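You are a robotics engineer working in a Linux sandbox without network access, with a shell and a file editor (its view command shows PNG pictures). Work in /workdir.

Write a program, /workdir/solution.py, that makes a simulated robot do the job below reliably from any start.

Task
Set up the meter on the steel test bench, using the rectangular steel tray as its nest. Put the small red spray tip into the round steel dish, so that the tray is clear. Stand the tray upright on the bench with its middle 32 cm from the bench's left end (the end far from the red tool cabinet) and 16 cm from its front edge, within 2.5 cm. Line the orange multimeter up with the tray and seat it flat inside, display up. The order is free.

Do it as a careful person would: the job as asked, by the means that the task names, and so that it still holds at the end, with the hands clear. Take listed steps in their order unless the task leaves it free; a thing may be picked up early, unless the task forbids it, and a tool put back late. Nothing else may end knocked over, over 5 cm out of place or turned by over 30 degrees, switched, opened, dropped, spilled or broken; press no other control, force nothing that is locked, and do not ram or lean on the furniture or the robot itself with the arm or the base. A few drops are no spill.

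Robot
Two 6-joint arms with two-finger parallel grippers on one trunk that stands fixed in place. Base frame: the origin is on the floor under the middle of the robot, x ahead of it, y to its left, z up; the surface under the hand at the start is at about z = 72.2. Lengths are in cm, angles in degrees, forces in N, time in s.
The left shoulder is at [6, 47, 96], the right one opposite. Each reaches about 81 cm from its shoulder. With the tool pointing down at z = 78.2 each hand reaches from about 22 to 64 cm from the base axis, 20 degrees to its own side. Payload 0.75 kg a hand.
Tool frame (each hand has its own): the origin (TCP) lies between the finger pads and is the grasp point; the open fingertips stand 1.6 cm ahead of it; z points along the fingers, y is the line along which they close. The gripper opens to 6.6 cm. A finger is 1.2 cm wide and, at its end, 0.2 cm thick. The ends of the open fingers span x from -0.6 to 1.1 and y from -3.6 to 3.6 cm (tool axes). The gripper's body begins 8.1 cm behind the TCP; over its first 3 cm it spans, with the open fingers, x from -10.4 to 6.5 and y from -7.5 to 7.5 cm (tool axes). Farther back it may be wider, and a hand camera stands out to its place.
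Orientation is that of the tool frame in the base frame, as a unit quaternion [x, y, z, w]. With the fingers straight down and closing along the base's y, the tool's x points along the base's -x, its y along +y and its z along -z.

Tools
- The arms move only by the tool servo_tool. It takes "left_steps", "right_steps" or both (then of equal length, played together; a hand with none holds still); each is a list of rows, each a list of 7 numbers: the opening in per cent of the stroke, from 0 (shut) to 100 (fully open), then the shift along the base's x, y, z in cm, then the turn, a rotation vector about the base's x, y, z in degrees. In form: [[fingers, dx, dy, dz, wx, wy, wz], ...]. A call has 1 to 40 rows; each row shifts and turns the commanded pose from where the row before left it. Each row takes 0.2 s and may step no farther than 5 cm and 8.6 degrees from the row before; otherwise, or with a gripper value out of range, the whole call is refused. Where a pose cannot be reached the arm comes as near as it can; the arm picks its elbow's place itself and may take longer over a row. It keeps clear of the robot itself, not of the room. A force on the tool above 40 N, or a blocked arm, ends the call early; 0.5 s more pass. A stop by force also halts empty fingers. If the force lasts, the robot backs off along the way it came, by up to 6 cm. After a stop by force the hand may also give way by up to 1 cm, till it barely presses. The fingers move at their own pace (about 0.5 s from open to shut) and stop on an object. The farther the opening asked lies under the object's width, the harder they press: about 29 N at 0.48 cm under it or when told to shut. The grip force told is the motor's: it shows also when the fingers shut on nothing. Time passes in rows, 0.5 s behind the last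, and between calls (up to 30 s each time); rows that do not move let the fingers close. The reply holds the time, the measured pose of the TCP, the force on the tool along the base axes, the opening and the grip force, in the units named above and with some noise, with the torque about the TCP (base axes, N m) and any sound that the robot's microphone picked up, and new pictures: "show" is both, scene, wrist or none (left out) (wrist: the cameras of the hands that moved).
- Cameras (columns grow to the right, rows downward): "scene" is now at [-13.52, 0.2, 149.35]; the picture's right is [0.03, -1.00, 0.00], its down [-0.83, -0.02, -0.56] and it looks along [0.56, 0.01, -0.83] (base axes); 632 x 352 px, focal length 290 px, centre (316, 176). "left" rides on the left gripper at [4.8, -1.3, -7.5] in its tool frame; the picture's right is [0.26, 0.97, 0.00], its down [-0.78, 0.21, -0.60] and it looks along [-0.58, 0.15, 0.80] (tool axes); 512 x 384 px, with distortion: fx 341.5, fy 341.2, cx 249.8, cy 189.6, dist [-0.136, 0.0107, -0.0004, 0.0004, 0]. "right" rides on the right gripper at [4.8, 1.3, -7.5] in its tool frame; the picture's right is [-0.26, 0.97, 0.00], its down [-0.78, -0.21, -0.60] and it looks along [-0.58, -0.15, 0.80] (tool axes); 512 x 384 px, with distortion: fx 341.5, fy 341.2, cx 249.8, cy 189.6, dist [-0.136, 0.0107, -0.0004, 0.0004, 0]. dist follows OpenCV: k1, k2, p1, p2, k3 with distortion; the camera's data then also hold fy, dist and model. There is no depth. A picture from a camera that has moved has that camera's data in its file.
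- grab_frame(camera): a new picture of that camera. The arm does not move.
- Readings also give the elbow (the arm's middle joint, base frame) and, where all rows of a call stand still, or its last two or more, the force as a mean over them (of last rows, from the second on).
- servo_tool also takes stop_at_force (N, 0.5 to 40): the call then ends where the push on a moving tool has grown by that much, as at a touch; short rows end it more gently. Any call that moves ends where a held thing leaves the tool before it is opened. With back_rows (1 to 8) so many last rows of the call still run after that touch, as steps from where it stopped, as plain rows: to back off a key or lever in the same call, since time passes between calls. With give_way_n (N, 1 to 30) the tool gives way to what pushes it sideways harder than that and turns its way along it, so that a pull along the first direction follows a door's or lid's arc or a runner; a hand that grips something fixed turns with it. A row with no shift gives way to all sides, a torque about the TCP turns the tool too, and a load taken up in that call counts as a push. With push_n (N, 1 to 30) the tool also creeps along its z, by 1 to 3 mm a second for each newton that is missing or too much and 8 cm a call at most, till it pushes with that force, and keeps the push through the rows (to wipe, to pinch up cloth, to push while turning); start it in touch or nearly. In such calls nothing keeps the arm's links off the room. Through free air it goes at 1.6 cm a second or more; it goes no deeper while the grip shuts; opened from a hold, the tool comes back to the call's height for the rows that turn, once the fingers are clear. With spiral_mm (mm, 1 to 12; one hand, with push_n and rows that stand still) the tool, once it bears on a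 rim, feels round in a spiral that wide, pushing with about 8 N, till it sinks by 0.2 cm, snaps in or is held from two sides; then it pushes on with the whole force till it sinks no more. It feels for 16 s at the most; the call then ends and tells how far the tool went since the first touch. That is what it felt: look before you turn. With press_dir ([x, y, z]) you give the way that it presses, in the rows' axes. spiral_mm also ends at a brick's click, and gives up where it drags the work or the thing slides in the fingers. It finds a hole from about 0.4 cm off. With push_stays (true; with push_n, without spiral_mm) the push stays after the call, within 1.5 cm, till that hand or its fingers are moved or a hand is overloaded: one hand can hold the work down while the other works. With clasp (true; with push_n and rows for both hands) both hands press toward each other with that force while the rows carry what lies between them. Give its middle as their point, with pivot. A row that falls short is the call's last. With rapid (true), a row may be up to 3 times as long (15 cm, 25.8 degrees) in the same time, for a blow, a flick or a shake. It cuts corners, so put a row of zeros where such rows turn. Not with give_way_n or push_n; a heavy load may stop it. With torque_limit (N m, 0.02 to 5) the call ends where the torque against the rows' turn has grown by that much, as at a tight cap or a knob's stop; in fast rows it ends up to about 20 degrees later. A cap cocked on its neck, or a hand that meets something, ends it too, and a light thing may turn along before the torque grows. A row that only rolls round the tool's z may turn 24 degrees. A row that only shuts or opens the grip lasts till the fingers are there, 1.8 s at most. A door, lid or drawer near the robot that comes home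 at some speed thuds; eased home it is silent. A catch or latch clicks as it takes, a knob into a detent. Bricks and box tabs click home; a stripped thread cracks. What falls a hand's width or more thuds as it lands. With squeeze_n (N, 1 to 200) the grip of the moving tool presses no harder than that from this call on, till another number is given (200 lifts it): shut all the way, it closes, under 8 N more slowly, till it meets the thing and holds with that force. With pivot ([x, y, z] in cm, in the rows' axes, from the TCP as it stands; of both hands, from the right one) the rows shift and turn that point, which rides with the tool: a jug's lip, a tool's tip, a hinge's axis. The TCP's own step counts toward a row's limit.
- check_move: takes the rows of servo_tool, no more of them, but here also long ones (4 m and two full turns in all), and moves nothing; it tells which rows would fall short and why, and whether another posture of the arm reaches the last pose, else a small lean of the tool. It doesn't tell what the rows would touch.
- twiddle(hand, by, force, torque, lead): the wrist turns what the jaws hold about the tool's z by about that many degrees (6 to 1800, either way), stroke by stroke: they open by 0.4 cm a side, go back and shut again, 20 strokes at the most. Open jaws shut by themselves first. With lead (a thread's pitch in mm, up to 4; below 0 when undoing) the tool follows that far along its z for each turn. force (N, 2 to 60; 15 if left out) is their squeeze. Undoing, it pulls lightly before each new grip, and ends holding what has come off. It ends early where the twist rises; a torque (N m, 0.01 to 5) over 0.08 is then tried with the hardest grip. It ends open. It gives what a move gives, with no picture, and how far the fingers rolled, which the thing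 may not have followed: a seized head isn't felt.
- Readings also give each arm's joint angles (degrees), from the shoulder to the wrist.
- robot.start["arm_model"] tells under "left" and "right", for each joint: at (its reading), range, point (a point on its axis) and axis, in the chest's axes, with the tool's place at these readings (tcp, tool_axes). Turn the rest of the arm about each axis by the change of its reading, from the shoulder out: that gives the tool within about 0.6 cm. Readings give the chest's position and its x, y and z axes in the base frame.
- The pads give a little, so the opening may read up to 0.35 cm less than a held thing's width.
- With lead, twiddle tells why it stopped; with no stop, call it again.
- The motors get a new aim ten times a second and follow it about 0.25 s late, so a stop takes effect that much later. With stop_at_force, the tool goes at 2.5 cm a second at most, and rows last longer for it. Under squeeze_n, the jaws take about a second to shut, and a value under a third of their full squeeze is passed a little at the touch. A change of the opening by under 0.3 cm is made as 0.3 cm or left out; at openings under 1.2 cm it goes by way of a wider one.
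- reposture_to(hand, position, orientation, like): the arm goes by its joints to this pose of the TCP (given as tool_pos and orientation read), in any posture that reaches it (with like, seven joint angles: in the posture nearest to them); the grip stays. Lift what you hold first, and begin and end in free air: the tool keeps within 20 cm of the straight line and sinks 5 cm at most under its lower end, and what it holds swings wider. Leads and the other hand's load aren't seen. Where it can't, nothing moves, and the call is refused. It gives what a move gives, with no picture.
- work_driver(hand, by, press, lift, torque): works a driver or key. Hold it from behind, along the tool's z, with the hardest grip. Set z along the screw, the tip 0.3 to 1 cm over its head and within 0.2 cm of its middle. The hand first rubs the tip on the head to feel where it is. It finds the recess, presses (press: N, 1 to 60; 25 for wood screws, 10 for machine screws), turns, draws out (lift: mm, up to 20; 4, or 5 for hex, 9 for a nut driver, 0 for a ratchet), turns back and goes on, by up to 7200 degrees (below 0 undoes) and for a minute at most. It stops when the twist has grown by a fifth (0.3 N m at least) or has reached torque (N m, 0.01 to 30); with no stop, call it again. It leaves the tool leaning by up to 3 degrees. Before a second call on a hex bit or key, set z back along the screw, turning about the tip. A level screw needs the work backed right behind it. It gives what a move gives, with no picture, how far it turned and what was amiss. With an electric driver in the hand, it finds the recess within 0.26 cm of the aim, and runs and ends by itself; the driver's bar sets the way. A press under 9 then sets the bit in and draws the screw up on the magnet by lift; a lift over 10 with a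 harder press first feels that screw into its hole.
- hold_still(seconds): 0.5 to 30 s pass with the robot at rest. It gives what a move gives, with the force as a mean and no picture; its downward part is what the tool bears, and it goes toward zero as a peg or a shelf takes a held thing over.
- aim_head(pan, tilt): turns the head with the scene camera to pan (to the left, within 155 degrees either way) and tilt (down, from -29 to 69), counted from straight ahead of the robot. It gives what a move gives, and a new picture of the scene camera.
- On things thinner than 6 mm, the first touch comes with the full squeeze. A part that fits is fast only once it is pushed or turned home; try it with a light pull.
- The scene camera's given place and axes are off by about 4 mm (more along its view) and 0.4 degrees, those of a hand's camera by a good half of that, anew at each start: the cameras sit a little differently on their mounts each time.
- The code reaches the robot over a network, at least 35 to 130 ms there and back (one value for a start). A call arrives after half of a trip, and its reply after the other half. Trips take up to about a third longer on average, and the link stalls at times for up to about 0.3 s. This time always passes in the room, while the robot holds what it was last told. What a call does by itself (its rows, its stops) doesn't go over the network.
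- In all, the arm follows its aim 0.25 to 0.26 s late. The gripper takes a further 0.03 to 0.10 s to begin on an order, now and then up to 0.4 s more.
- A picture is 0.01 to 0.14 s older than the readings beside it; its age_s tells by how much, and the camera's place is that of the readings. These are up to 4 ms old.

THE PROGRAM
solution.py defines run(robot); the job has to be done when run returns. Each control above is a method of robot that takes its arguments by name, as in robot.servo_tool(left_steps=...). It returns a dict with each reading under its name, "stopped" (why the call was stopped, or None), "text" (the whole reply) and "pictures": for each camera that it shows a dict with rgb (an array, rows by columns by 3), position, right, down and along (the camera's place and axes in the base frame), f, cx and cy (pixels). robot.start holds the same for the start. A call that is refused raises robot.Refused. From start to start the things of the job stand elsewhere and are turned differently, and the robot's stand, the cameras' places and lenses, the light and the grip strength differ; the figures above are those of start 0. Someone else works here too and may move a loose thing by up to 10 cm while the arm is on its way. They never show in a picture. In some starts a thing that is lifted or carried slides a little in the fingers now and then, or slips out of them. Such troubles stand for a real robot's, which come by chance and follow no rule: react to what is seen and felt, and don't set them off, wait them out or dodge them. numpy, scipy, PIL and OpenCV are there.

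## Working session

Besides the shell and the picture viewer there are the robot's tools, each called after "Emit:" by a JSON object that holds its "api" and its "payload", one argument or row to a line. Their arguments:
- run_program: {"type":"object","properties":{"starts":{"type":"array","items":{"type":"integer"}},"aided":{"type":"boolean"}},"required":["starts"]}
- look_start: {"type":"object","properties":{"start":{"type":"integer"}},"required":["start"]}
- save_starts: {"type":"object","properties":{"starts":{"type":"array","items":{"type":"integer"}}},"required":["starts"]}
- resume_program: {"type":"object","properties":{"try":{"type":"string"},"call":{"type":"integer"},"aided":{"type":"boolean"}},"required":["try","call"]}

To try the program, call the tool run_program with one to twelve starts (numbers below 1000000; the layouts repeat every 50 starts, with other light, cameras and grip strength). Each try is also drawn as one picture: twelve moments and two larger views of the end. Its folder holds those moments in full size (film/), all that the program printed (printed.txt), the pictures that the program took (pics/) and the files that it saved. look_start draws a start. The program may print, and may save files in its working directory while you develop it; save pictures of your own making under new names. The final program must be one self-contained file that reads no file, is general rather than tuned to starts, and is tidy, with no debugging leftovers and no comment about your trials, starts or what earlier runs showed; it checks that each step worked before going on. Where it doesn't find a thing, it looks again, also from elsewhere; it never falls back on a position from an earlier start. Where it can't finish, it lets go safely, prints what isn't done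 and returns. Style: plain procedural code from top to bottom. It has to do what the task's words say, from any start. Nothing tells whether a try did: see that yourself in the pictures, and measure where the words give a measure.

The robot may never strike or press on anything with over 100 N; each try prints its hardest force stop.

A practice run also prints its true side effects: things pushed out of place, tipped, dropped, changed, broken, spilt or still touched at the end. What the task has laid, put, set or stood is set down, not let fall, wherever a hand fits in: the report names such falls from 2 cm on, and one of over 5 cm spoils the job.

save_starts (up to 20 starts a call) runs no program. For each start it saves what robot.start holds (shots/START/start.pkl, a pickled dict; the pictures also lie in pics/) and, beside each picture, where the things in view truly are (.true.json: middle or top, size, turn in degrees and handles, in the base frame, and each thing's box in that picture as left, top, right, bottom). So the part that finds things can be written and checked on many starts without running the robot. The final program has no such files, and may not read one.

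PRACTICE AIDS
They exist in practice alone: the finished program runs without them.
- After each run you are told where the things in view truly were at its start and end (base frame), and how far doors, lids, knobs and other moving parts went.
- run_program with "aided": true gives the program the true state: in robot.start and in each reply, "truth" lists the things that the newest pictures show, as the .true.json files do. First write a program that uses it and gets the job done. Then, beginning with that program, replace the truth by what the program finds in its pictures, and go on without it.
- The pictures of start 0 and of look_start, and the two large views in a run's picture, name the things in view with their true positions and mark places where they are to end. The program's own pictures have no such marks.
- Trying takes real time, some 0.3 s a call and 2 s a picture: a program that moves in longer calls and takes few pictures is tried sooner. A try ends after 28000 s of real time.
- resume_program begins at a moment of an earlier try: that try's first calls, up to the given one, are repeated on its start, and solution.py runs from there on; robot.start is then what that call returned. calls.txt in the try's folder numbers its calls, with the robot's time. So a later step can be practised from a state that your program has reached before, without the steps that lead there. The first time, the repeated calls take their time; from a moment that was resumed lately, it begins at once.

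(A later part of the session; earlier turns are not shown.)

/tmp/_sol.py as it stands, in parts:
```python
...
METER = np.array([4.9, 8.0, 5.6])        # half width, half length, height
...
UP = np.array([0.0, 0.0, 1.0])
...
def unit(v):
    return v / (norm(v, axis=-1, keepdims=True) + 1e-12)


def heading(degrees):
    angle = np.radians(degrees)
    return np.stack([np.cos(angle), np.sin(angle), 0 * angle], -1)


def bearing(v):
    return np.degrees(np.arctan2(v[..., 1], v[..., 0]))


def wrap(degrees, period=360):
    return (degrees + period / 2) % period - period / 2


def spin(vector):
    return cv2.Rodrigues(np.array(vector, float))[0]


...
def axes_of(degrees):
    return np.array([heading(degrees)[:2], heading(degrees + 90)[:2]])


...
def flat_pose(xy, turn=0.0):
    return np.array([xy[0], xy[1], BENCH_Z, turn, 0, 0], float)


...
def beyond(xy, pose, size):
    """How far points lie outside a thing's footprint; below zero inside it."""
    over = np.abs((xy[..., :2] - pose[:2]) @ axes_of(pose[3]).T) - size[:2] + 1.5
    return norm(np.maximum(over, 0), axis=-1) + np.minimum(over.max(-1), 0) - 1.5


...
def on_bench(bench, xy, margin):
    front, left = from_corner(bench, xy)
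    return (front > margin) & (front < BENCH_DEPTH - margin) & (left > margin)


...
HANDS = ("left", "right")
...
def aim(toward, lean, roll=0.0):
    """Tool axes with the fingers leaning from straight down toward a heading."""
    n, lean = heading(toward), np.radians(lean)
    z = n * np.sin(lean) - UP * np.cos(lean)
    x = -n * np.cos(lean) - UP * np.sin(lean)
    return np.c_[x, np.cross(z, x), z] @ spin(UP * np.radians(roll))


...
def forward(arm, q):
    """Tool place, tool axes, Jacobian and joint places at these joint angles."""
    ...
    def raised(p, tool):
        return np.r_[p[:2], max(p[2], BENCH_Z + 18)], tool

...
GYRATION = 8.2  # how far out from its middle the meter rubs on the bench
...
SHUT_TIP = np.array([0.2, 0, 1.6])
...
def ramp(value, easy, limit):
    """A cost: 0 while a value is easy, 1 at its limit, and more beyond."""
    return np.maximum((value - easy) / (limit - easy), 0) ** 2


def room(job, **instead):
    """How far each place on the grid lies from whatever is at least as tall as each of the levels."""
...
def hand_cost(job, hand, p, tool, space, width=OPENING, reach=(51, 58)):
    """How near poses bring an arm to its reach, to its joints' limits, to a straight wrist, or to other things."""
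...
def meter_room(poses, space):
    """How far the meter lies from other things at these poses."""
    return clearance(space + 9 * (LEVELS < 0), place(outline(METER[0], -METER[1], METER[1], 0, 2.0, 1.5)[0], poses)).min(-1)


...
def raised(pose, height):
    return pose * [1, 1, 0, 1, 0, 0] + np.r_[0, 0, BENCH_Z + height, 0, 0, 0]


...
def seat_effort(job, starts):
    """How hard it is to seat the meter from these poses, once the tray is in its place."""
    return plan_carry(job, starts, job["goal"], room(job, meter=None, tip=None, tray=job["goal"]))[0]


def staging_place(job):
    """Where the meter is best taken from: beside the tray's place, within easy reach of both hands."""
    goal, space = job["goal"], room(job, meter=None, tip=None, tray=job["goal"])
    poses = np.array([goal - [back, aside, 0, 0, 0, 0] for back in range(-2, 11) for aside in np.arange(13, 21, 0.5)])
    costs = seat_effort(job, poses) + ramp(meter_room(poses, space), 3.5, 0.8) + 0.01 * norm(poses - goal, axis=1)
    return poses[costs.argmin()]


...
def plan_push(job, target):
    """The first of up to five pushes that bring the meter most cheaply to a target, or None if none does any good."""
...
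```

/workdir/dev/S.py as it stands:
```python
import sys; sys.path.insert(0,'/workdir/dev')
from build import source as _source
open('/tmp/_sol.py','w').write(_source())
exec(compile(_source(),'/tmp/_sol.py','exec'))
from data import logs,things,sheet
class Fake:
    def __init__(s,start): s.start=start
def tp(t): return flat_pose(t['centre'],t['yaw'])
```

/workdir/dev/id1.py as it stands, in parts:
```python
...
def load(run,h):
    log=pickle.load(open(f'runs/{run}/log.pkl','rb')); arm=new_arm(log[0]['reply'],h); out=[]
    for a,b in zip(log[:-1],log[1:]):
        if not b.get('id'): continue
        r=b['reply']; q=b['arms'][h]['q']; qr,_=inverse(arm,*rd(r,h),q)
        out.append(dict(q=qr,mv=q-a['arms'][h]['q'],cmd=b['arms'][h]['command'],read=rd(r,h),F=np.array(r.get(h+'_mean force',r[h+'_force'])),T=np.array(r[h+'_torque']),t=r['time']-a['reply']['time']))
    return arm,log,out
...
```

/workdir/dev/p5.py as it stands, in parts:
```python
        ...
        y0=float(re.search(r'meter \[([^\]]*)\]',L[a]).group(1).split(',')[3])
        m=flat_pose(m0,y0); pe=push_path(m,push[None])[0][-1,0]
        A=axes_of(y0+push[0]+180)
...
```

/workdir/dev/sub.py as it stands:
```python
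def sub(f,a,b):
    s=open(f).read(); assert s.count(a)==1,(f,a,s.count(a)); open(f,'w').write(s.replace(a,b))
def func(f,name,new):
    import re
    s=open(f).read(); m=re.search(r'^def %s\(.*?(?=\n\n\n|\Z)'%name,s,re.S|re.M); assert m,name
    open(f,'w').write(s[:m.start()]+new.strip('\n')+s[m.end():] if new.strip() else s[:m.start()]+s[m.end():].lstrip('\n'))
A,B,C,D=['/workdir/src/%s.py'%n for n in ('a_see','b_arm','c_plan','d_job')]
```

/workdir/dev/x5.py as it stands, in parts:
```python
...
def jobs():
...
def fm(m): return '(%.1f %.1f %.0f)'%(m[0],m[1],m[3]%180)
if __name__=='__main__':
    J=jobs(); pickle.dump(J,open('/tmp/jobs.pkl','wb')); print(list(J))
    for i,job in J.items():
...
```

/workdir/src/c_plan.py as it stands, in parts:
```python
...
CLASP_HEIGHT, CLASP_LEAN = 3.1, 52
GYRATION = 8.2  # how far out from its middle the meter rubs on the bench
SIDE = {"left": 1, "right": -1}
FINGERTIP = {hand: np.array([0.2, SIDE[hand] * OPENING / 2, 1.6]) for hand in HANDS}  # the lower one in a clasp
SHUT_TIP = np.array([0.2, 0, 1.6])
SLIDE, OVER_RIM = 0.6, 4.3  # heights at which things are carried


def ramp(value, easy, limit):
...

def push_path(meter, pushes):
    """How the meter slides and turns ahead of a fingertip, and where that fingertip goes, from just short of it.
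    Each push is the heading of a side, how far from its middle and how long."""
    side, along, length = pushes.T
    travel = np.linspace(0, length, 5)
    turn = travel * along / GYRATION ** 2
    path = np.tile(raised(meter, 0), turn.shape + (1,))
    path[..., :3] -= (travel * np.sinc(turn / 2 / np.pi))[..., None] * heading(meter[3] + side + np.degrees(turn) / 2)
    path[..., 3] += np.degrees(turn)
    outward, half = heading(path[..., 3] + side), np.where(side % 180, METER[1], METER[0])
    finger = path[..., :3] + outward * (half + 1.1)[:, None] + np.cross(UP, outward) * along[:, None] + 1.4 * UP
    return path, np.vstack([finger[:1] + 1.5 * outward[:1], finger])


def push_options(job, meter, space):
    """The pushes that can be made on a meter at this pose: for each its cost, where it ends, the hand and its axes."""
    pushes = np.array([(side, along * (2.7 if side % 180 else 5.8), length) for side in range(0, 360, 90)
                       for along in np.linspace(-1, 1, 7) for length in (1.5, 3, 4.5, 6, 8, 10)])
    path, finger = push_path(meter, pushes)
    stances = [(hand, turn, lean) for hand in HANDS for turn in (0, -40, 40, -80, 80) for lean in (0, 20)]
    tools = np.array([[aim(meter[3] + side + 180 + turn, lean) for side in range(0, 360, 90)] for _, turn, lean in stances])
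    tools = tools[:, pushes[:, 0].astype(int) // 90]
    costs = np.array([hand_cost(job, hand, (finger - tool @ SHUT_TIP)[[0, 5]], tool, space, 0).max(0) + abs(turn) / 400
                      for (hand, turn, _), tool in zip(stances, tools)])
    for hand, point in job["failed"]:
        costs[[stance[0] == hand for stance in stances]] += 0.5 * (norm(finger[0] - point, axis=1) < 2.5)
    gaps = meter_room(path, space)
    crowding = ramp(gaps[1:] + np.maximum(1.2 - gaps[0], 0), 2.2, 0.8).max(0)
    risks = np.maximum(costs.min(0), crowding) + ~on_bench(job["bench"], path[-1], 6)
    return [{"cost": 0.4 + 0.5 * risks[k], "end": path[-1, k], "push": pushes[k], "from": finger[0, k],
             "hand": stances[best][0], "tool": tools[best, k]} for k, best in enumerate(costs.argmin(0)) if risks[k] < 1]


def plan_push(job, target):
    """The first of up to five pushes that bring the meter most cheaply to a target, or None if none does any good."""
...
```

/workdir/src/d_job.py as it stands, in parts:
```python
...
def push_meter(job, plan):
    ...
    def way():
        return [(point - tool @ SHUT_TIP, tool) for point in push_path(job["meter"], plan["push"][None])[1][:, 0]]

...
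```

```bash
cd /workdir; cat > dev/p6.py <<'EOF'
from x1 import *
import glob,re
rows=[]
def tm(e):
    t=[t for t in e['reply'].get('truth',[]) if t['name']=='orange multimeter']
    return flat_pose(t[0]['centre'],t[0]['yaw']) if t else None
for f in sorted(glob.glob('/workdir/runs/02[35-9]*/log.pkl')+glob.glob('/workdir/runs/03*/log.pkl')):
    log=pickle.load(open(f,'rb'))
    for k in range(2,len(log)-3):
        for h in HANDS:
            a,b=log[k]['job'][h],log[k+1]['job'][h]
            if a['grip']==0 and a['width']<0.4 and b['grip']==0 and (a['p']+a['R']@SHUT_TIP)[2]<74.6 and (b['p']+b['R']@SHUT_TIP)[2]<74.6 and norm(a['p']-b['p'])>2 and abs(a['p'][2]-b['p'][2])<1:
                m0=tm(log[k]); m1=next((tm(e) for e in log[k+3:] if 'scene' in e['reply'].get('pictures',{})),None)
                if m0 is None or m1 is None or norm(m1[:2]-m0[:2])<1: continue
                est=log[k]['job']['meter']; off=(m0-est)[:3]*[1,1,0]
                t0,t1=[x['p']+x['R']@SHUT_TIP+off for x in (a,b)]
                if beyond(t0,m0,METER)>5: continue
                loc=axes_of(m0[3])@(t0-m0[:3])[:2]; end=abs(loc[1])-8>abs(loc[0])-4.9
                side=(90*np.sign(loc[1]) if end else (0 if loc[0]>0 else 180))
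                A0=axes_of(m0[3]+side); A1=axes_of(m1[3]+side)
                l0,l1=A0@(t0-m0[:3])[:2],A1@(t1-m1[:3])[:2]
                z=a['R'][:,2]; lean=np.degrees(np.arccos(-z[2])); turn=wrap(bearing(a['R'][:,1])-90-(m0[3]+side+180))
                d=norm(m1[:2]-m0[:2]); dy=wrap(m1[3]-m0[3])
                rows.append((round(turn/40)*40,round(lean/20)*20,int(end),l0[1],f[14:25],h[0],l1[1],l1[0]-(8 if end else 4.9),d,dy,np.radians(dy)*GYRATION**2/d,t1[2]-72.2))
pickle.dump(rows,open('/tmp/push.pkl','wb'))
for r in sorted(rows):
    print('turn %3d lean %2d end %d along %5.1f %s %s along1 %5.1f gap %.1f d %.1f dyaw %3.0f eff %5.1f z %.1f'%r, 'diff %.1f'%(r[10]-(r[3]+r[6])/2))
EOF
cd dev; python3 p6.py
```

```text
turn -80 lean 20 end 0 along   5.9 025_start0/ r along1   5.3 gap 2.5 d 7.3 dyaw  28 eff   4.5 z 1.5 diff -1.1
turn -80 lean 20 end 1 along  -1.7 023_start26 r along1  -1.6 gap 1.5 d 7.7 dyaw -11 eff  -1.7 z 1.3 diff -0.1
turn -80 lean 20 end 1 along   0.8 023_start1/ r along1   0.8 gap 1.5 d 5.4 dyaw   0 eff   0.0 z 1.2 diff -0.8
turn -80 lean 20 end 1 along   1.8 023_start12 r along1   2.1 gap 1.1 d 10.4 dyaw   0 eff   0.0 z 1.5 diff -1.9
turn -80 lean 20 end 1 along   1.9 025_start17 r along1   1.8 gap 1.3 d 8.9 dyaw   1 eff   0.1 z 1.4 diff -1.7
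turn -80 lean 20 end 1 along   2.5 026_start0/ l along1   2.6 gap 1.5 d 9.1 dyaw   5 eff   0.6 z 1.7 diff -1.9
turn -80 lean 20 end 1 along   2.6 026_start7/ l along1   2.6 gap 1.5 d 5.4 dyaw   3 eff   0.7 z 1.4 diff -1.9
turn -80 lean 20 end 1 along   2.6 023_start17 l along1   2.7 gap 2.0 d 6.5 dyaw   3 eff   0.5 z 1.6 diff -2.1
turn -80 lean 20 end 1 along   2.8 026_start26 r along1   2.7 gap 1.7 d 11.8 dyaw   5 eff   0.5 z 1.4 diff -2.3
turn -80 lean 20 end 1 along   2.8 026_start0/ l along1   2.8 gap 1.4 d 9.0 dyaw   5 eff   0.6 z 1.5 diff -2.2
turn -80 lean 20 end 1 along   2.8 023_start0/ r along1   2.8 gap 1.6 d 8.7 dyaw   4 eff   0.5 z 1.2 diff -2.3
turn -80 lean 20 end 1 along   2.9 026_start0/ r along1   2.6 gap 1.6 d 5.2 dyaw   4 eff   0.9 z 1.4 diff -1.8
turn -80 lean 20 end 1 along   3.1 023_start17 r along1   3.0 gap 1.8 d 9.1 dyaw   6 eff   0.8 z 1.1 diff -2.2
turn -40 lean  0 end 0 along  -5.9 023_start3/ r along1  -4.8 gap 1.9 d 10.1 dyaw -53 eff  -6.1 z 1.5 diff -0.8
turn -40 lean  0 end 0 along  -5.7 023_start26 r along1  -4.5 gap 2.2 d 10.3 dyaw -53 eff  -6.0 z 1.3 diff -1.0
turn -40 lean  0 end 0 along   5.8 026_start26 r along1   4.7 gap 1.7 d 10.1 dyaw  54 eff   6.3 z 1.4 diff 1.0
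turn -40 lean  0 end 1 along  -2.8 025_start5/ r along1  -1.8 gap 1.7 d 10.5 dyaw -24 eff  -2.7 z 1.5 diff -0.4
turn -40 lean  0 end 1 along  -2.6 023_start5/ r along1  -2.0 gap 1.7 d 10.4 dyaw -24 eff  -2.7 z 1.5 diff -0.4
turn -40 lean  0 end 1 along   1.7 025_start12 r along1   1.4 gap 1.9 d 10.6 dyaw  14 eff   1.6 z 1.5 diff 0.0
turn -40 lean 20 end 0 along  -5.7 026_start4/ r along1  -5.6 gap 0.7 d 5.4 dyaw -29 eff  -6.3 z 1.4 diff -0.6
turn -40 lean 20 end 0 along  -1.9 026_start3/ l along1  -1.7 gap 1.0 d 5.3 dyaw -22 eff  -4.9 z 1.4 diff -3.0
turn -40 lean 20 end 0 along   5.9 025_start17 l along1   5.4 gap 1.6 d 3.4 dyaw  16 eff   5.5 z 1.6 diff -0.2
turn -40 lean 20 end 1 along   1.8 025_start17 l along1   1.6 gap 1.6 d 11.0 dyaw  10 eff   1.1 z 1.6 diff -0.7
turn -40 lean 20 end 1 along   2.0 023_start0/ l along1   2.0 gap 0.8 d 10.0 dyaw   7 eff   0.8 z 1.6 diff -1.2
turn -40 lean 20 end 1 along   3.0 025_start0/ l along1   2.8 gap 1.1 d 10.5 dyaw  16 eff   1.8 z 1.5 diff -1.1
turn   0 lean  0 end 0 along  -5.9 026_start28 r along1  -5.0 gap 2.1 d 8.7 dyaw -41 eff  -5.6 z 1.4 diff -0.1
turn   0 lean  0 end 0 along  -5.9 026_start3/ r along1  -5.3 gap 2.0 d 3.6 dyaw -17 eff  -5.5 z 1.5 diff 0.0
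turn   0 lean  0 end 0 along  -5.9 025_start1/ r along1  -5.4 gap 2.0 d 3.6 dyaw -16 eff  -5.3 z 1.4 diff 0.3
turn   0 lean  0 end 0 along  -5.8 023_start6/ r along1  -4.9 gap 2.2 d 8.1 dyaw -40 eff  -5.8 z 1.4 diff -0.4
turn   0 lean  0 end 0 along  -5.8 025_start5/ r along1  -5.3 gap 1.9 d 6.4 dyaw -31 eff  -5.7 z 1.7 diff -0.2
turn   0 lean  0 end 0 along  -5.8 023_start5/ r along1  -4.9 gap 2.1 d 10.3 dyaw -53 eff  -6.0 z 1.5 diff -0.7
turn   0 lean  0 end 0 along  -5.8 025_start9/ r along1  -5.4 gap 2.0 d 1.8 dyaw -10 eff  -6.4 z 1.1 diff -0.8
turn   0 lean  0 end 0 along  -5.6 023_start26 r along1  -4.8 gap 2.3 d 8.3 dyaw -39 eff  -5.5 z 1.4 diff -0.3
turn   0 lean  0 end 0 along  -4.1 025_start9/ r along1  -3.0 gap 1.9 d 10.3 dyaw -40 eff  -4.5 z 1.5 diff -1.0
turn   0 lean  0 end 0 along  -3.9 025_start5/ r along1  -3.5 gap 2.0 d 6.5 dyaw -24 eff  -4.4 z 1.5 diff -0.7
turn   0 lean  0 end 0 along  -3.7 026_start4/ r along1  -3.6 gap 2.0 d 6.2 dyaw -25 eff  -4.7 z 1.6 diff -1.0
turn   0 lean  0 end 0 along  -2.0 023_start6/ r along1  -1.6 gap 1.8 d 11.0 dyaw  -8 eff  -0.9 z 1.5 diff 1.0
turn   0 lean  0 end 0 along  -1.9 026_start26 r along1  -1.8 gap 1.9 d 5.3 dyaw  -5 eff  -1.1 z 1.4 diff 0.8
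turn   0 lean  0 end 0 along  -1.7 026_start4/ r along1  -1.8 gap 1.8 d 8.7 dyaw  -6 eff  -0.8 z 1.4 diff 0.9
turn   0 lean  0 end 0 along   0.0 026_start4/ r along1   0.1 gap 1.6 d 3.2 dyaw   0 eff   0.0 z 1.3 diff -0.1
turn   0 lean  0 end 0 along   0.1 025_start12 r along1  -0.1 gap 1.9 d 6.5 dyaw   0 eff   0.0 z 1.3 diff -0.0
turn   0 lean  0 end 0 along   0.2 026_start18 r along1  -0.2 gap 2.2 d 8.8 dyaw   1 eff   0.1 z 1.3 diff 0.1
turn   0 lean  0 end 0 along   0.3 023_start5/ r along1  -0.0 gap 1.6 d 5.4 dyaw   1 eff   0.2 z 1.4 diff 0.1
turn   0 lean  0 end 0 along   1.9 025_start1/ r along1   1.9 gap 1.7 d 4.9 dyaw   7 eff   1.7 z 1.6 diff -0.2
turn   0 lean  0 end 0 along   4.0 026_start1/ r along1   3.4 gap 1.9 d 4.8 dyaw  19 eff   4.6 z 1.5 diff 0.9
turn   0 lean  0 end 0 along   5.7 023_start0/ r along1   4.5 gap 2.1 d 10.7 dyaw  53 eff   5.8 z 1.5 diff 0.7
turn   0 lean  0 end 0 along   5.7 025_start12 r along1   4.3 gap 2.4 d 10.8 dyaw  54 eff   5.9 z 1.5 diff 0.9
turn   0 lean  0 end 0 along   5.7 025_start17 r along1   4.8 gap 1.9 d 10.6 dyaw  53 eff   5.9 z 1.6 diff 0.6
turn   0 lean  0 end 0 along   5.8 025_start0/ r along1   4.8 gap 2.1 d 8.6 dyaw  43 eff   5.9 z 1.5 diff 0.6
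turn   0 lean  0 end 0 along   5.8 023_start2/ r along1   4.8 gap 2.2 d 10.6 dyaw  53 eff   5.9 z 1.6 diff 0.6
turn   0 lean  0 end 0 along   5.8 023_start12 r along1   4.4 gap 2.6 d 10.9 dyaw  54 eff   5.8 z 1.4 diff 0.7
turn   0 lean  0 end 0 along   5.9 023_start17 r along1   4.9 gap 1.9 d 10.6 dyaw  52 eff   5.7 z 1.7 diff 0.4
turn   0 lean  0 end 0 along   5.9 026_start7/ r along1   4.8 gap 2.1 d 10.6 dyaw  53 eff   5.9 z 1.4 diff 0.5
turn   0 lean  0 end 1 along  -2.9 026_start28 r along1  -2.6 gap 2.1 d 11.6 dyaw -13 eff  -1.3 z 1.5 diff 1.4
turn   0 lean  0 end 1 along  -1.8 026_start0/ r along1  -1.9 gap 1.9 d 2.2 dyaw  -2 eff  -1.1 z 1.3 diff 0.8
turn   0 lean  0 end 1 along   0.2 026_start0/ r along1  -0.1 gap 1.7 d 8.5 dyaw   0 eff   0.0 z 1.4 diff -0.1
turn   0 lean  0 end 1 along   1.1 026_start0/ r along1   0.7 gap 1.7 d 5.0 dyaw   1 eff   0.2 z 1.4 diff -0.7
turn   0 lean  0 end 1 along   2.7 023_start0/ r along1   2.4 gap 1.8 d 5.9 dyaw   8 eff   1.6 z 1.4 diff -1.0
turn   0 lean  0 end 1 along   2.7 026_start0/ r along1   2.8 gap 1.7 d 2.1 dyaw   3 eff   1.7 z 1.4 diff -1.1
turn   0 lean  0 end 1 along   2.7 023_start17 r along1   2.6 gap 1.6 d 8.3 dyaw  11 eff   1.5 z 1.5 diff -1.1
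turn   0 lean  0 end 1 along   2.7 023_start1/ r along1   2.5 gap 1.6 d 5.7 dyaw   7 eff   1.4 z 1.4 diff -1.2
turn   0 lean  0 end 1 along   2.8 025_start1/ r along1   2.4 gap 1.6 d 5.1 dyaw   6 eff   1.4 z 1.4 diff -1.2
turn   0 lean  0 end 1 along   2.9 025_start17 r along1   2.6 gap 1.6 d 6.5 dyaw   9 eff   1.6 z 1.4 diff -1.1
turn   0 lean 20 end 0 along  -5.9 025_start4/ r along1  -5.4 gap 1.5 d 10.1 dyaw -50 eff  -5.8 z 1.3 diff -0.1
turn   0 lean 20 end 0 along  -5.9 025_start6/ r along1  -5.5 gap 1.3 d 8.3 dyaw -40 eff  -5.7 z 1.5 diff 0.0
turn   0 lean 20 end 0 along  -5.6 026_start3/ r along1  -6.3 gap 0.9 d 7.5 dyaw -38 eff  -5.9 z 1.4 diff 0.0
turn   0 lean 20 end 0 along  -3.9 025_start6/ l along1  -4.1 gap 0.9 d 2.6 dyaw -10 eff  -4.5 z 1.5 diff -0.5
turn   0 lean 20 end 0 along  -2.0 026_start18 l along1  -1.9 gap 0.8 d 1.0 dyaw  -3 eff  -3.5 z 1.4 diff -1.6
turn   0 lean 20 end 0 along  -0.2 023_start2/ l along1  -0.0 gap 0.8 d 9.5 dyaw   4 eff   0.5 z 1.3 diff 0.6
turn   0 lean 20 end 0 along   5.7 026_start7/ l along1   5.9 gap 0.6 d 2.5 dyaw  13 eff   6.0 z 1.4 diff 0.2
turn   0 lean 20 end 0 along   5.9 026_start28 l along1   5.9 gap 0.9 d 2.9 dyaw  14 eff   5.6 z 1.4 diff -0.3
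turn  40 lean  0 end 0 along   6.0 023_start12 r along1   5.3 gap 2.4 d 3.2 dyaw  17 eff   6.2 z 1.5 diff 0.5
turn  40 lean  0 end 0 along   6.1 023_start17 r along1   5.6 gap 1.8 d 2.8 dyaw  15 eff   6.3 z 1.5 diff 0.4
turn  40 lean 20 end 0 along  -3.8 026_start28 l along1  -3.2 gap 1.6 d 9.6 dyaw -42 eff  -5.1 z 1.4 diff -1.6
turn  40 lean 20 end 0 along   1.8 026_start26 l along1   1.8 gap 0.7 d 6.9 dyaw  26 eff   4.4 z 1.3 diff 2.6
turn  80 lean 20 end 1 along  -2.6 025_start6/ r along1  -2.6 gap 1.8 d 7.3 dyaw  -5 eff  -0.8 z 1.4 diff 1.8
turn  80 lean 20 end 1 along  -1.9 026_start4/ r along1  -1.6 gap 1.5 d 10.9 dyaw  -2 eff  -0.2 z 1.5 diff 1.5
turn  80 lean 20 end 1 along  -1.9 025_start4/ r along1  -2.0 gap 1.7 d 8.9 dyaw  -2 eff  -0.3 z 1.3 diff 1.7
```

```bash
cd /workdir; cat > dev/p7.py <<'EOF'
from x1 import *
import glob,re
from scipy.optimize import least_squares
def tm(e):
    t=[t for t in e['reply'].get('truth',[]) if t['name']=='orange multimeter']
    return flat_pose(t[0]['centre'],t[0]['yaw']) if t else None
def cases():
  rows=[]
  for f in sorted(glob.glob('/workdir/runs/02[35-6]*/log.pkl')):
    log=pickle.load(open(f,'rb'))
    for k in range(2,len(log)-3):
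        for h in HANDS:
            a,b=log[k]['job'][h],log[k+1]['job'][h]
            if a['grip']==0 and a['width']<0.4 and b['grip']==0 and (a['p']+a['R']@SHUT_TIP)[2]<74.6 and (b['p']+b['R']@SHUT_TIP)[2]<74.6 and norm(a['p']-b['p'])>2 and abs(a['p'][2]-b['p'][2])<1:
                m0=tm(log[k]); m1=next((tm(e) for e in log[k+3:] if 'scene' in e['reply'].get('pictures',{})),None)
                if m0 is None or m1 is None or norm(m1[:2]-m0[:2])<1: continue
                est=log[k]['job']['meter']; off=(m0-est)[:3]*[1,1,0]
                t0,t1=[x['p']+x['R']@SHUT_TIP+off for x in (a,b)]
                if beyond(t0,m0,METER)>5: continue
                best=None
                P=np.array([(s,al*(2.7 if s%180 else 5.8),L) for s in range(0,360,90) for al in np.linspace(-1,1,7) for L in (1.5,2.5,3,4.5,5,6,7.5,8,10)])
                F=old_path(m0,P); e=norm((F[0]-t0)[:,:2],axis=1)+norm((F[-1]-t1)[:,:2],axis=1); j=e.argmin(); w=F[:,j]
                w=w+np.linspace(t0-w[0],t1-w[-1],6)
                rows.append(dict(m0=m0,m1=m1,way=w,R=a['R'],push=P[j],e=e[j],name=f[14:25]))
  return rows
def old_path(meter,pushes):
    side, along, length = pushes.T
    travel = np.linspace(0, length, 5); turn = travel * along / 8.2 ** 2
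    path = np.tile(raised(meter, 0), turn.shape + (1,))
    path[..., :3] -= (travel * np.sinc(turn / 2 / np.pi))[..., None] * heading(meter[3] + side + np.degrees(turn) / 2)
    path[..., 3] += np.degrees(turn)
    outward, half = heading(path[..., 3] + side), np.where(side % 180, METER[1], METER[0])
    finger = path[..., :3] + outward * (half + 1.1)[:, None] + np.cross(UP, outward) * along[:, None] + 1.4 * UP
    return np.vstack([finger[:1] + 1.5 * outward[:1], finger])
def section(R,tipz,top,sx0,sx1,sy):
    # corners relative to the shut tip, flat: at the tip and where the finger's edges cross the meter's top edge
    out=[]
    for x,dx in ((-0.8,-sx0),(0.9,sx1)):
        for s in (-1,1):
            p=np.einsum('nij,j->ni',R,[x,0.2*s,0]); d=np.einsum('nij,j->ni',R,[dx,sy*s,-1.])
            t=(72.2+top-tipz-p[:,2])/d[:,2]; out+=[p[:,:2],(p+t[:,None]*d)[:,:2]]
    return np.stack(out,1)
def sim(m0,way,R,par,n=24):
    G,mu,top,sx0,sx1,sy=par
    c=m0[:,:2].copy(); th=np.radians(m0[:,3]); S=section(R,way[:,3,2],top,sx0,sx1,sy); N=len(c); idx=np.arange(N)
    for k in range(way.shape[1]-1):
        for i in range(n):
            dp=(way[:,k+1]-way[:,k])[:,:2]/n; p=way[:,k,:2]+dp*(i+1); left=dp.copy()
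            for it in range(2):
                cs,sn=np.cos(th),np.sin(th); A=np.stack([np.c_[cs,sn],np.c_[-sn,cs]],1)
                q=np.einsum('nij,nkj->nki',A,p[:,None]+S-c[:,None]); over=np.abs(q)-METER[:2]+1.5
                d=norm(np.maximum(over,0),axis=-1)+np.minimum(over.max(-1),0)-1.5; j=d.argmin(1); r=q[idx,j]; pen=np.maximum(-d[idx,j],0)
                nrm=-unit(np.maximum(over[idx,j],0)*np.sign(r)); tg=nrm[:,::-1]*[-1,1]
                rn=(r[:,0]*nrm[:,1]-r[:,1]*nrm[:,0])/G; rt=(r[:,0]*tg[:,1]-r[:,1]*tg[:,0])/G
                vt=(np.einsum('nij,nj->ni',A,left)*tg).sum(1)*(pen>0)
                a,b,e=1+rn*rn,rn*rt,1+rt*rt; det=a*e-b*b; fn=(e*pen-b*vt)/det; ft=(a*vt-b*pen)/det
                f=np.where(fn>1e-9,np.clip(ft/np.maximum(fn,1e-9),-mu,mu),np.sign(ft)*mu); fn=pen/np.maximum(a+b*f,0.3); ft=f*fn
                c+=np.einsum('nji,nj->ni',A,fn[:,None]*nrm+ft[:,None]*tg); th+=(fn*rn+ft*rt)/G
                left=left-np.einsum('nji,nj->ni',A,(a*fn+b*ft)[:,None]*nrm+(b*fn+e*ft)[:,None]*tg)
    return np.c_[c,np.degrees(th)]
if __name__=='__main__':
    C=[c for c in cases() if c['e']<1.6]; print(len(C))
    m0,m1,way,R=[np.array([c[k] for c in C]) for k in ('m0','m1','way','R')]
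    def res(par):
        o=sim(m0,way,R,par,12); return np.c_[o[:,:2]-m1[:,:2],wrap(o[:,2]-m1[:,3])/6]
    for mu in (0.05,0.3,0.6,1.0):
        r=least_squares(lambda x:res([x[0],mu,4.6,*x[1:]]).ravel(),[7.5,0.25,0.3,0.35],diff_step=0.03,loss='soft_l1',f_scale=0.5,max_nfev=15)
        e=res([r.x[0],mu,4.6,*r.x[1:]]); print(mu,r.x,r.cost,e.std(0)*[1,1,6])
EOF
cd dev; time python3 p7.py
```

```text
78
0.05 [7.62 0.24 0.24 0.42] 15.808591514716083 [0.45 0.34 2.99]
0.3 [7.63 0.22 0.28 0.42] 16.41305797900283 [0.5  0.28 3.12]
0.6 [7.63 0.21 0.31 0.4 ] 16.526137531314745 [0.48 0.3  3.12]
1.0 [7.63 0.21 0.31 0.4 ] 16.535928605035437 [0.48 0.3  3.12]
real	0m4.449s
user	0m4.123s
sys	0m0.394s
```

```bash
cd /workdir; python3 - <<'EOF'
import sys; sys.path.insert(0,'dev')
from sub import *
sub(C,'''GYRATION = 8.2  # how far out from its middle the meter rubs on the bench
''','''PUSH_HEIGHT = 2.6
GYRATION = 7.6  # how far out from its middle the meter rubs on the bench
''')
sub(C,'''SHUT_TIP = np.array([0.2, 0, 1.6])
''','''SHUT_TIP = np.array([0.2, 0, 1.6])
SHUT_EDGES = np.array([[x, side * y, z] for side in (-1, 1)
                       for x, y, z in ((-0.6, 0.2, 1.6), (1.1, 0.2, 1.6), (-1.05, 1.0, -0.5), (1.7, 1.0, -0.5))])
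''')
func(C,'push_path','''
def push_path(meter, pushes):
    """How the meter slides and turns ahead of a push, and where the pushed point goes, from just short of it.
    Each push is the heading of a side, how far from its middle and how long."""
    side, along, length = pushes.T
    travel = np.linspace(0, length, 5)
    turn = travel * along / GYRATION ** 2
    path = np.tile(raised(meter, 0), turn.shape + (1,))
    path[..., :3] -= (travel * np.sinc(turn / 2 / np.pi))[..., None] * heading(meter[3] + side + np.degrees(turn) / 2)
    path[..., 3] += np.degrees(turn)
    outward, half = heading(path[..., 3] + side), np.where(side % 180, METER[1], METER[0])
    points = path[..., :3] + outward * half[:, None] + np.cross(UP, outward) * along[:, None] + PUSH_HEIGHT * UP
    return path, np.vstack([points[:1] + 1.2 * outward[:1], points])


def pushing_edge(tool, forward):
    """From the tool point to the edge of the shut fingers that is foremost in a direction, level with their tip."""
    edges = SHUT_EDGES @ np.swapaxes(tool, -1, -2)
    weights = np.exp(20 * edges @ forward[..., None])
    return (edges * weights).sum(-2) / weights.sum(-2) * [1, 1, 0] + tool @ SHUT_TIP * UP
''')
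func(C,'push_options','''
def push_options(job, meter, space):
    """The pushes that can be made on a meter at this pose: for each its cost, where it ends, and how a hand makes it."""
    pushes = np.array([(side, along * (2.7 if side % 180 else 5.1), length) for side in range(0, 360, 90)
                       for along in np.linspace(-1, 1, 7) for length in (1.5, 3, 4.5, 6, 8, 10)])
    path, points = push_path(meter, pushes)
    stances = [(hand, turn, lean) for hand in HANDS for turn in (0, -40, 40, -80, 80) for lean in (0, 20, -20)]
    tools = np.array([[aim(meter[3] + side + 180 + turn, lean) for side in range(0, 360, 90)] for _, turn, lean in stances])
    tools = tools[:, pushes[:, 0].astype(int) // 90]
    edges = pushing_edge(tools, -heading(path[2, :, 3] + pushes[:, 0]))
    costs = np.array([hand_cost(job, hand, points[[0, 5]] - edge, tool, space, 0).max(0) + abs(turn) / 400 + (lean < 0) / 10
                      for (hand, turn, lean), tool, edge in zip(stances, tools, edges)])
    for hand, point in job["failed"]:
        costs[[stance[0] == hand for stance in stances]] += 0.5 * (norm(points[0] - point, axis=1) < 2.5)
    gaps = meter_room(path, space)
    crowding = ramp(gaps[1:] + np.maximum(1.2 - gaps[0], 0), 2.2, 0.8).max(0)
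    risks = np.maximum(costs.min(0), crowding) + ~on_bench(job["bench"], path[-1], 6)
    return [{"cost": 0.4 + 0.5 * risks[k], "end": path[-1, k], "push": pushes[k], "from": points[0, k], "hand": stances[best][0],
             "tool": tools[best, k], "edge": edges[best, k]} for k, best in enumerate(costs.argmin(0)) if risks[k] < 1]
''')
sub(D,'''(point - tool @ SHUT_TIP, tool) for point''','''(point - plan["edge"], tool) for point''')
EOF
cat > dev/p8.py <<'EOF'
from p7 import *
rng=np.random.default_rng(0)
m=flat_pose([30,0],0)
for push in [(0,5.1,10),(0,5.1,3),(0,3.4,8),(0,1.7,8),(0,0,8),(90,2.7,10),(90,2.7,4.5),(90,1.8,10),(90,0.9,8),(90,0,8)]:
    push=np.array([push],float); path,pts=push_path(m,push); out=[]
    for lean in (0,20,-20):
      for turn in (0,-40,40,-80,80):
        R=aim(push[0,0]+180+turn,lean); e=pushing_edge(R,-heading(path[2,0,3]+push[0,0]))
        N=20; way=(pts[:,0]-e+R@SHUT_TIP)[None]+rng.normal(size=(N,1,3))*0.25
        Rs=np.array([spin(rng.normal(size=3)*0.03)@R for _ in range(N)])
        o=sim(np.tile(m,(N,1)),way,Rs,[7.6,0.5,4.6,0.22,0.3,0.4],8)
        out.append('%3.0f/%.0f'%(o[:,2].mean()-path[-1,0,3],o[:,2].std()))
    print(push[0],'%.0f'%path[-1,0,3],*out,(o[:,:2]-path[-1,0,:2]).mean(0))
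EOF
cd dev; python3 p8.py
```

```text
[ 0.   5.1 10. ] 51   0/1   1/1  -1/2   1/1   1/1   3/1  -1/2   2/1  -0/2  -1/1   1/2   2/2  -1/1   0/2   1/2 [-0.76  0.12]
[0.  5.1 3. ] 15   0/1  -0/1   0/1  -1/1   0/1  -0/1   0/1   0/1  -4/1   0/1   1/1   1/1   1/1   2/1   1/1 [-0.38 -0.04]
[0.  3.4 8. ] 27   1/1  -0/2   1/2   5/2   0/1  -1/2   1/1  -0/1  -1/1  -1/1   1/1   1/2   2/2   7/1  -0/2 [-0.57  0.1 ]
[0.  1.7 8. ] 13   1/2  -0/2   1/2  -4/2   1/2  -1/2   1/2  -1/2 -11/2  -1/2  -1/2   1/2  -0/2   2/2  -2/2 [-0.48  0.18]
[0. 0. 8.] 0  -0/2   0/2   0/2  -0/2   0/2   0/1   1/2  -1/2   0/2   0/2  -1/2  -0/2  -1/1   1/2  -1/3 [-0.1   0.08]
[90.   2.7 10. ] 27   0/2   1/1   1/2  -1/1   0/1   1/1   1/1  -0/1  -2/2  -0/2  -0/2   2/2   2/2  -1/2  -0/1 [-0.15 -0.37]
[90.   2.7  4.5] 12   0/0   0/1  -0/1  -1/1   0/1  -0/1   0/1  -0/1  -6/1  -0/1   0/1   1/1   1/1   1/1   0/1 [-0.   -0.34]
[90.   1.8 10. ] 18   1/2   1/1  -0/2  -3/2   1/1  -0/2   2/2  -1/2 -13/3   0/1  -1/2   0/2   1/2   3/1  -1/2 [-0.22 -0.43]
[90.   0.9  8. ] 7  -0/1  -0/1  -0/1   0/1   0/1  -1/1   1/1  -1/1  -5/1  -0/1  -1/2   1/2   1/2   2/1  -2/1 [-0.24 -0.35]
[90.  0.  8.] 0  -0/2   0/1  -0/1  -0/1  -0/1  -0/1   0/1  -1/2  -0/2   0/1  -1/2  -0/1  -0/1   1/2  -2/1 [-0.25 -0.25]
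```

```bash
cd /workdir; python3 - <<'EOF'
import sys; sys.path.insert(0,'dev')
from sub import *
sub(C,'-heading(path[2, :, 3] + pushes[:, 0]))','-heading(path[3, :, 3] + pushes[:, 0] + 4 * np.sign(pushes[:, 1])))')
sub('dev/p8.py','-heading(path[2,0,3]+push[0,0])','-heading(path[3,0,3]+push[0,0]+4*np.sign(push[0,1]))')
EOF
cat > dev/p9.py <<'EOF'
from p7 import *
import time,copy
from x5 import fm
J=pickle.load(open('/tmp/jobs.pkl','rb'))
seed=int(sys.argv[1]); rng=np.random.default_rng(seed); N=int(sys.argv[2]); counts=[]
for n in range(N or len(J)):
    i=list(J)[n%len(J)]; job=copy.deepcopy(J[i]); job['failed']=[]
    if N:
        while True:
            m=flat_pose(job['meter'][:2]+rng.uniform(-7,7,2),job['meter'][3]+rng.uniform(-45,45))
            if meter_room(m[None],room(job,meter=None))[0]>1 and on_bench(job['bench'],m,7): break
        job['meter']=m
    target=staging_place(job); base=seat_effort(job,target[None])[0]
    out=['%d tgt%s %.2f | %s'%(i,fm(target),base,fm(job['meter']))]
    for k in range(11):
        e=seat_effort(job,job['meter'][None])[0]
        if e-base<0.2: break
        p=plan_push(job,target)
        if p is None: out.append('None'); break
        pts=push_path(job['meter'],p['push'][None])[1][:,0]; way=pts-p['edge']+p['tool']@SHUT_TIP+rng.normal(size=3)*0.25
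        o=sim(job['meter'][None],way[None],(spin(rng.normal(size=3)*0.03)@p['tool'])[None],[7.6,0.5,4.6,0.22,0.3,0.4],8)[0]
        job['meter']=flat_pose(o[:2],o[2])
        out.append('%s%s c%.1f>%s'%(p['hand'][0],str(p['push'].round(1).tolist()).replace('.0','').replace(' ',''),p['cost'],fm(job['meter'])))
    counts.append(k if e-base<0.2 else 99)
    if not N or k>4 or e-base>=0.2: print(*out,'e%.2f'%e,flush=True)
print(counts)
EOF
cd dev; python3 p8.py; python3 p9.py 0 0
```

```text
[ 0.   5.1 10. ] 51   0/1   1/1   6/1   1/1   1/1   3/1  -1/2   4/1  -0/2  -1/1   1/2   2/2   7/1   0/2   1/2 [-0.76  0.12]
[0.  5.1 3. ] 15   0/1  -0/1   0/1   0/1   0/1   0/1   0/1   1/1   0/1   0/1   1/1   1/1   1/1  -0/1   1/1 [-0.38 -0.04]
[0.  3.4 8. ] 27   1/1  -0/2   1/2   5/2   0/1   3/2   1/1   3/1  -0/1  -1/1   1/1   1/2   2/2   7/1  -0/2 [-0.57  0.1 ]
[0.  1.7 8. ] 13   1/2  -0/2   1/2   6/1   1/2   0/2   1/2   0/2  -1/2  -1/2  -1/2   1/2  -0/2  11/2  -2/2 [-0.48  0.18]
[0. 0. 8.] 0  -0/2   0/2   0/2  -0/2   0/2   0/1   1/2  -1/2   0/2   0/2  -1/2  -0/2  -1/1   1/2  -1/3 [-0.1   0.08]
[90.   2.7 10. ] 27   0/2   1/1   1/2   0/1   0/1   4/1   1/1   3/1  -1/2  -0/2  -0/2   2/2   2/2  -0/2  -0/1 [-0.15 -0.37]
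[90.   2.7  4.5] 12   0/0   0/1  -0/1  -0/1   0/1   0/1   0/1  -0/1  -1/1  -0/1   0/1   1/1   1/1  -1/1   0/1 [-0.   -0.34]
[90.   1.8 10. ] 18   1/2   1/1  -0/2   1/1   1/1   2/1   2/2   1/2  -3/2   0/1  -1/2   0/2   1/2   0/1  -1/2 [-0.22 -0.43]
[90.   0.9  8. ] 7   0/1  -0/1  -0/1   4/1   0/1  -0/1   1/1  -1/1  -5/1  -0/1  -0/2   1/2   1/2   7/1  -2/1 [-0.24 -0.35]
[90.  0.  8.] 0  -0/2   0/1  -0/1  -0/1  -0/1  -0/1   0/1  -1/2  -0/2   0/1  -1/2  -0/1  -0/1   1/2  -2/1 [-0.25 -0.25]
0 tgt(30.5 -9.2 90) 0.20 | (26.9 -6.7 4) r[90,2.7,10] c0.6>(29.9 -16.4 32) r[180,5.1,8] c0.4>(35.2 -10.0 74) r[270,2.7,4.5] c0.5>(29.5 -8.9 87) e0.18
1 tgt(38.2 -8.5 90) 0.82 | (38.7 -12.6 77) r[180,3.4,4.5] c0.4>(39.1 -8.0 93) e0.92
2 tgt(29.8 -8.5 90) 0.18 | (28.3 -9.0 38) r[180,5.1,10] c0.4>(33.0 -0.3 90) e0.14
3 tgt(29.8 -8.2 90) 0.21 | (38.3 -18.2 153) r[0,-3.4,6] c0.4>(33.5 -14.6 132) r[0,-5.1,8] c0.4>(30.7 -7.8 88) e0.24
4 tgt(29.6 -10.1 89) 0.36 | (32.4 -19.3 149) r[90,-2.7,6] c0.5>(36.6 -14.1 132) r[180,-5.1,6] c0.4>(33.6 -8.5 102) r[270,-2.7,4.5] c0.5>(28.4 -9.1 90) e0.30
5 tgt(29.9 -12.4 91) 0.61 | (30.9 -22.7 0) r[90,-2.7,10] c0.5>(33.1 -13.3 153) r[180,-5.1,6] c0.5>(28.4 -9.2 124) r[0,-5.1,10] c0.4>(30.1 -18.4 71) r[180,3.4,6] c0.4>(31.1 -12.1 93) e0.76
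6 tgt(30.2 -11.0 90) 0.48 | (32.4 -20.8 144) r[0,-5.1,10] c0.8>(27.6 -12.8 88) e0.46
7 tgt(36.4 -2.4 90) 0.44 | (30.1 -2.8 16) r[180,5.1,8] c0.6>(37.4 2.1 57) l[0,5.1,6] c0.4>(35.4 -3.7 88) e0.44
8 tgt(30.0 -11.0 90) 0.48 | (29.2 -12.9 91) e0.54
9 tgt(31.0 -9.0 90) 0.28 | (33.3 -17.1 128) r[0,-5.1,10] c0.4>(31.1 -8.3 75) r[0,5.1,3] c0.4>(31.6 -5.1 89) l[180,0,4.5] c0.4>(31.5 -9.8 89) e0.39
10 tgt(29.8 -8.8 90) 0.19 | (41.0 -8.0 89) r[90,0,10] c0.6>(30.9 -7.9 90) e0.26
11 tgt(30.2 -10.8 90) 0.46 | (29.3 -17.2 153) r[90,-1.8,6] c0.5>(32.8 -12.0 140) r[180,-5.1,8] c0.4>(28.6 -5.3 97) l[0,-1.7,4.5] c0.4>(29.1 -9.5 92) e0.47
12 tgt(29.5 -11.4 90) 0.48 | (31.9 -27.1 22) r[90,2.7,8] c0.5>(27.5 -19.5 42) r[0,5.1,10] c0.4>(31.5 -10.4 93) e0.64
13 tgt(30.0 -7.9 90) 0.22 | (31.4 -11.9 79) r[180,3.4,3] c0.4>(31.7 -8.7 89) e0.27
17 tgt(29.8 -10.4 90) 0.42 | (28.8 -13.3 4) r[0,5.1,10] c0.7>(37.0 -9.0 61) r[90,2.7,8] c0.5>(30.1 -7.0 84) l[180,1.7,3] c0.4>(29.9 -10.1 89) e0.52
19 tgt(30.7 -11.1 90) 0.51 | (32.6 -17.3 16) r[0,5.1,10] c0.4>(39.8 -11.3 67) r[90,2.7,10] c0.5>(29.3 -9.4 95) e0.48
20 tgt(30.2 -11.0 91) 0.50 | (31.6 -9.7 91) e0.61
22 tgt(33.2 -4.6 90) 0.28 | (30.8 -9.8 47) r[0,5.1,8] c0.4>(33.8 -2.8 89) e0.43
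26 tgt(30.5 -10.2 90) 0.42 | (33.1 -17.6 4) r[270,2.7,10] c0.4>(30.4 -7.6 30) r[180,5.1,4.5] c0.4>(33.8 -4.7 53) l[0,5.1,6] c0.4>(31.8 -9.6 84) e0.57
[3, 1, 1, 2, 3, 4, 1, 2, 0, 3, 1, 3, 2, 1, 3, 2, 0, 1, 3]
```

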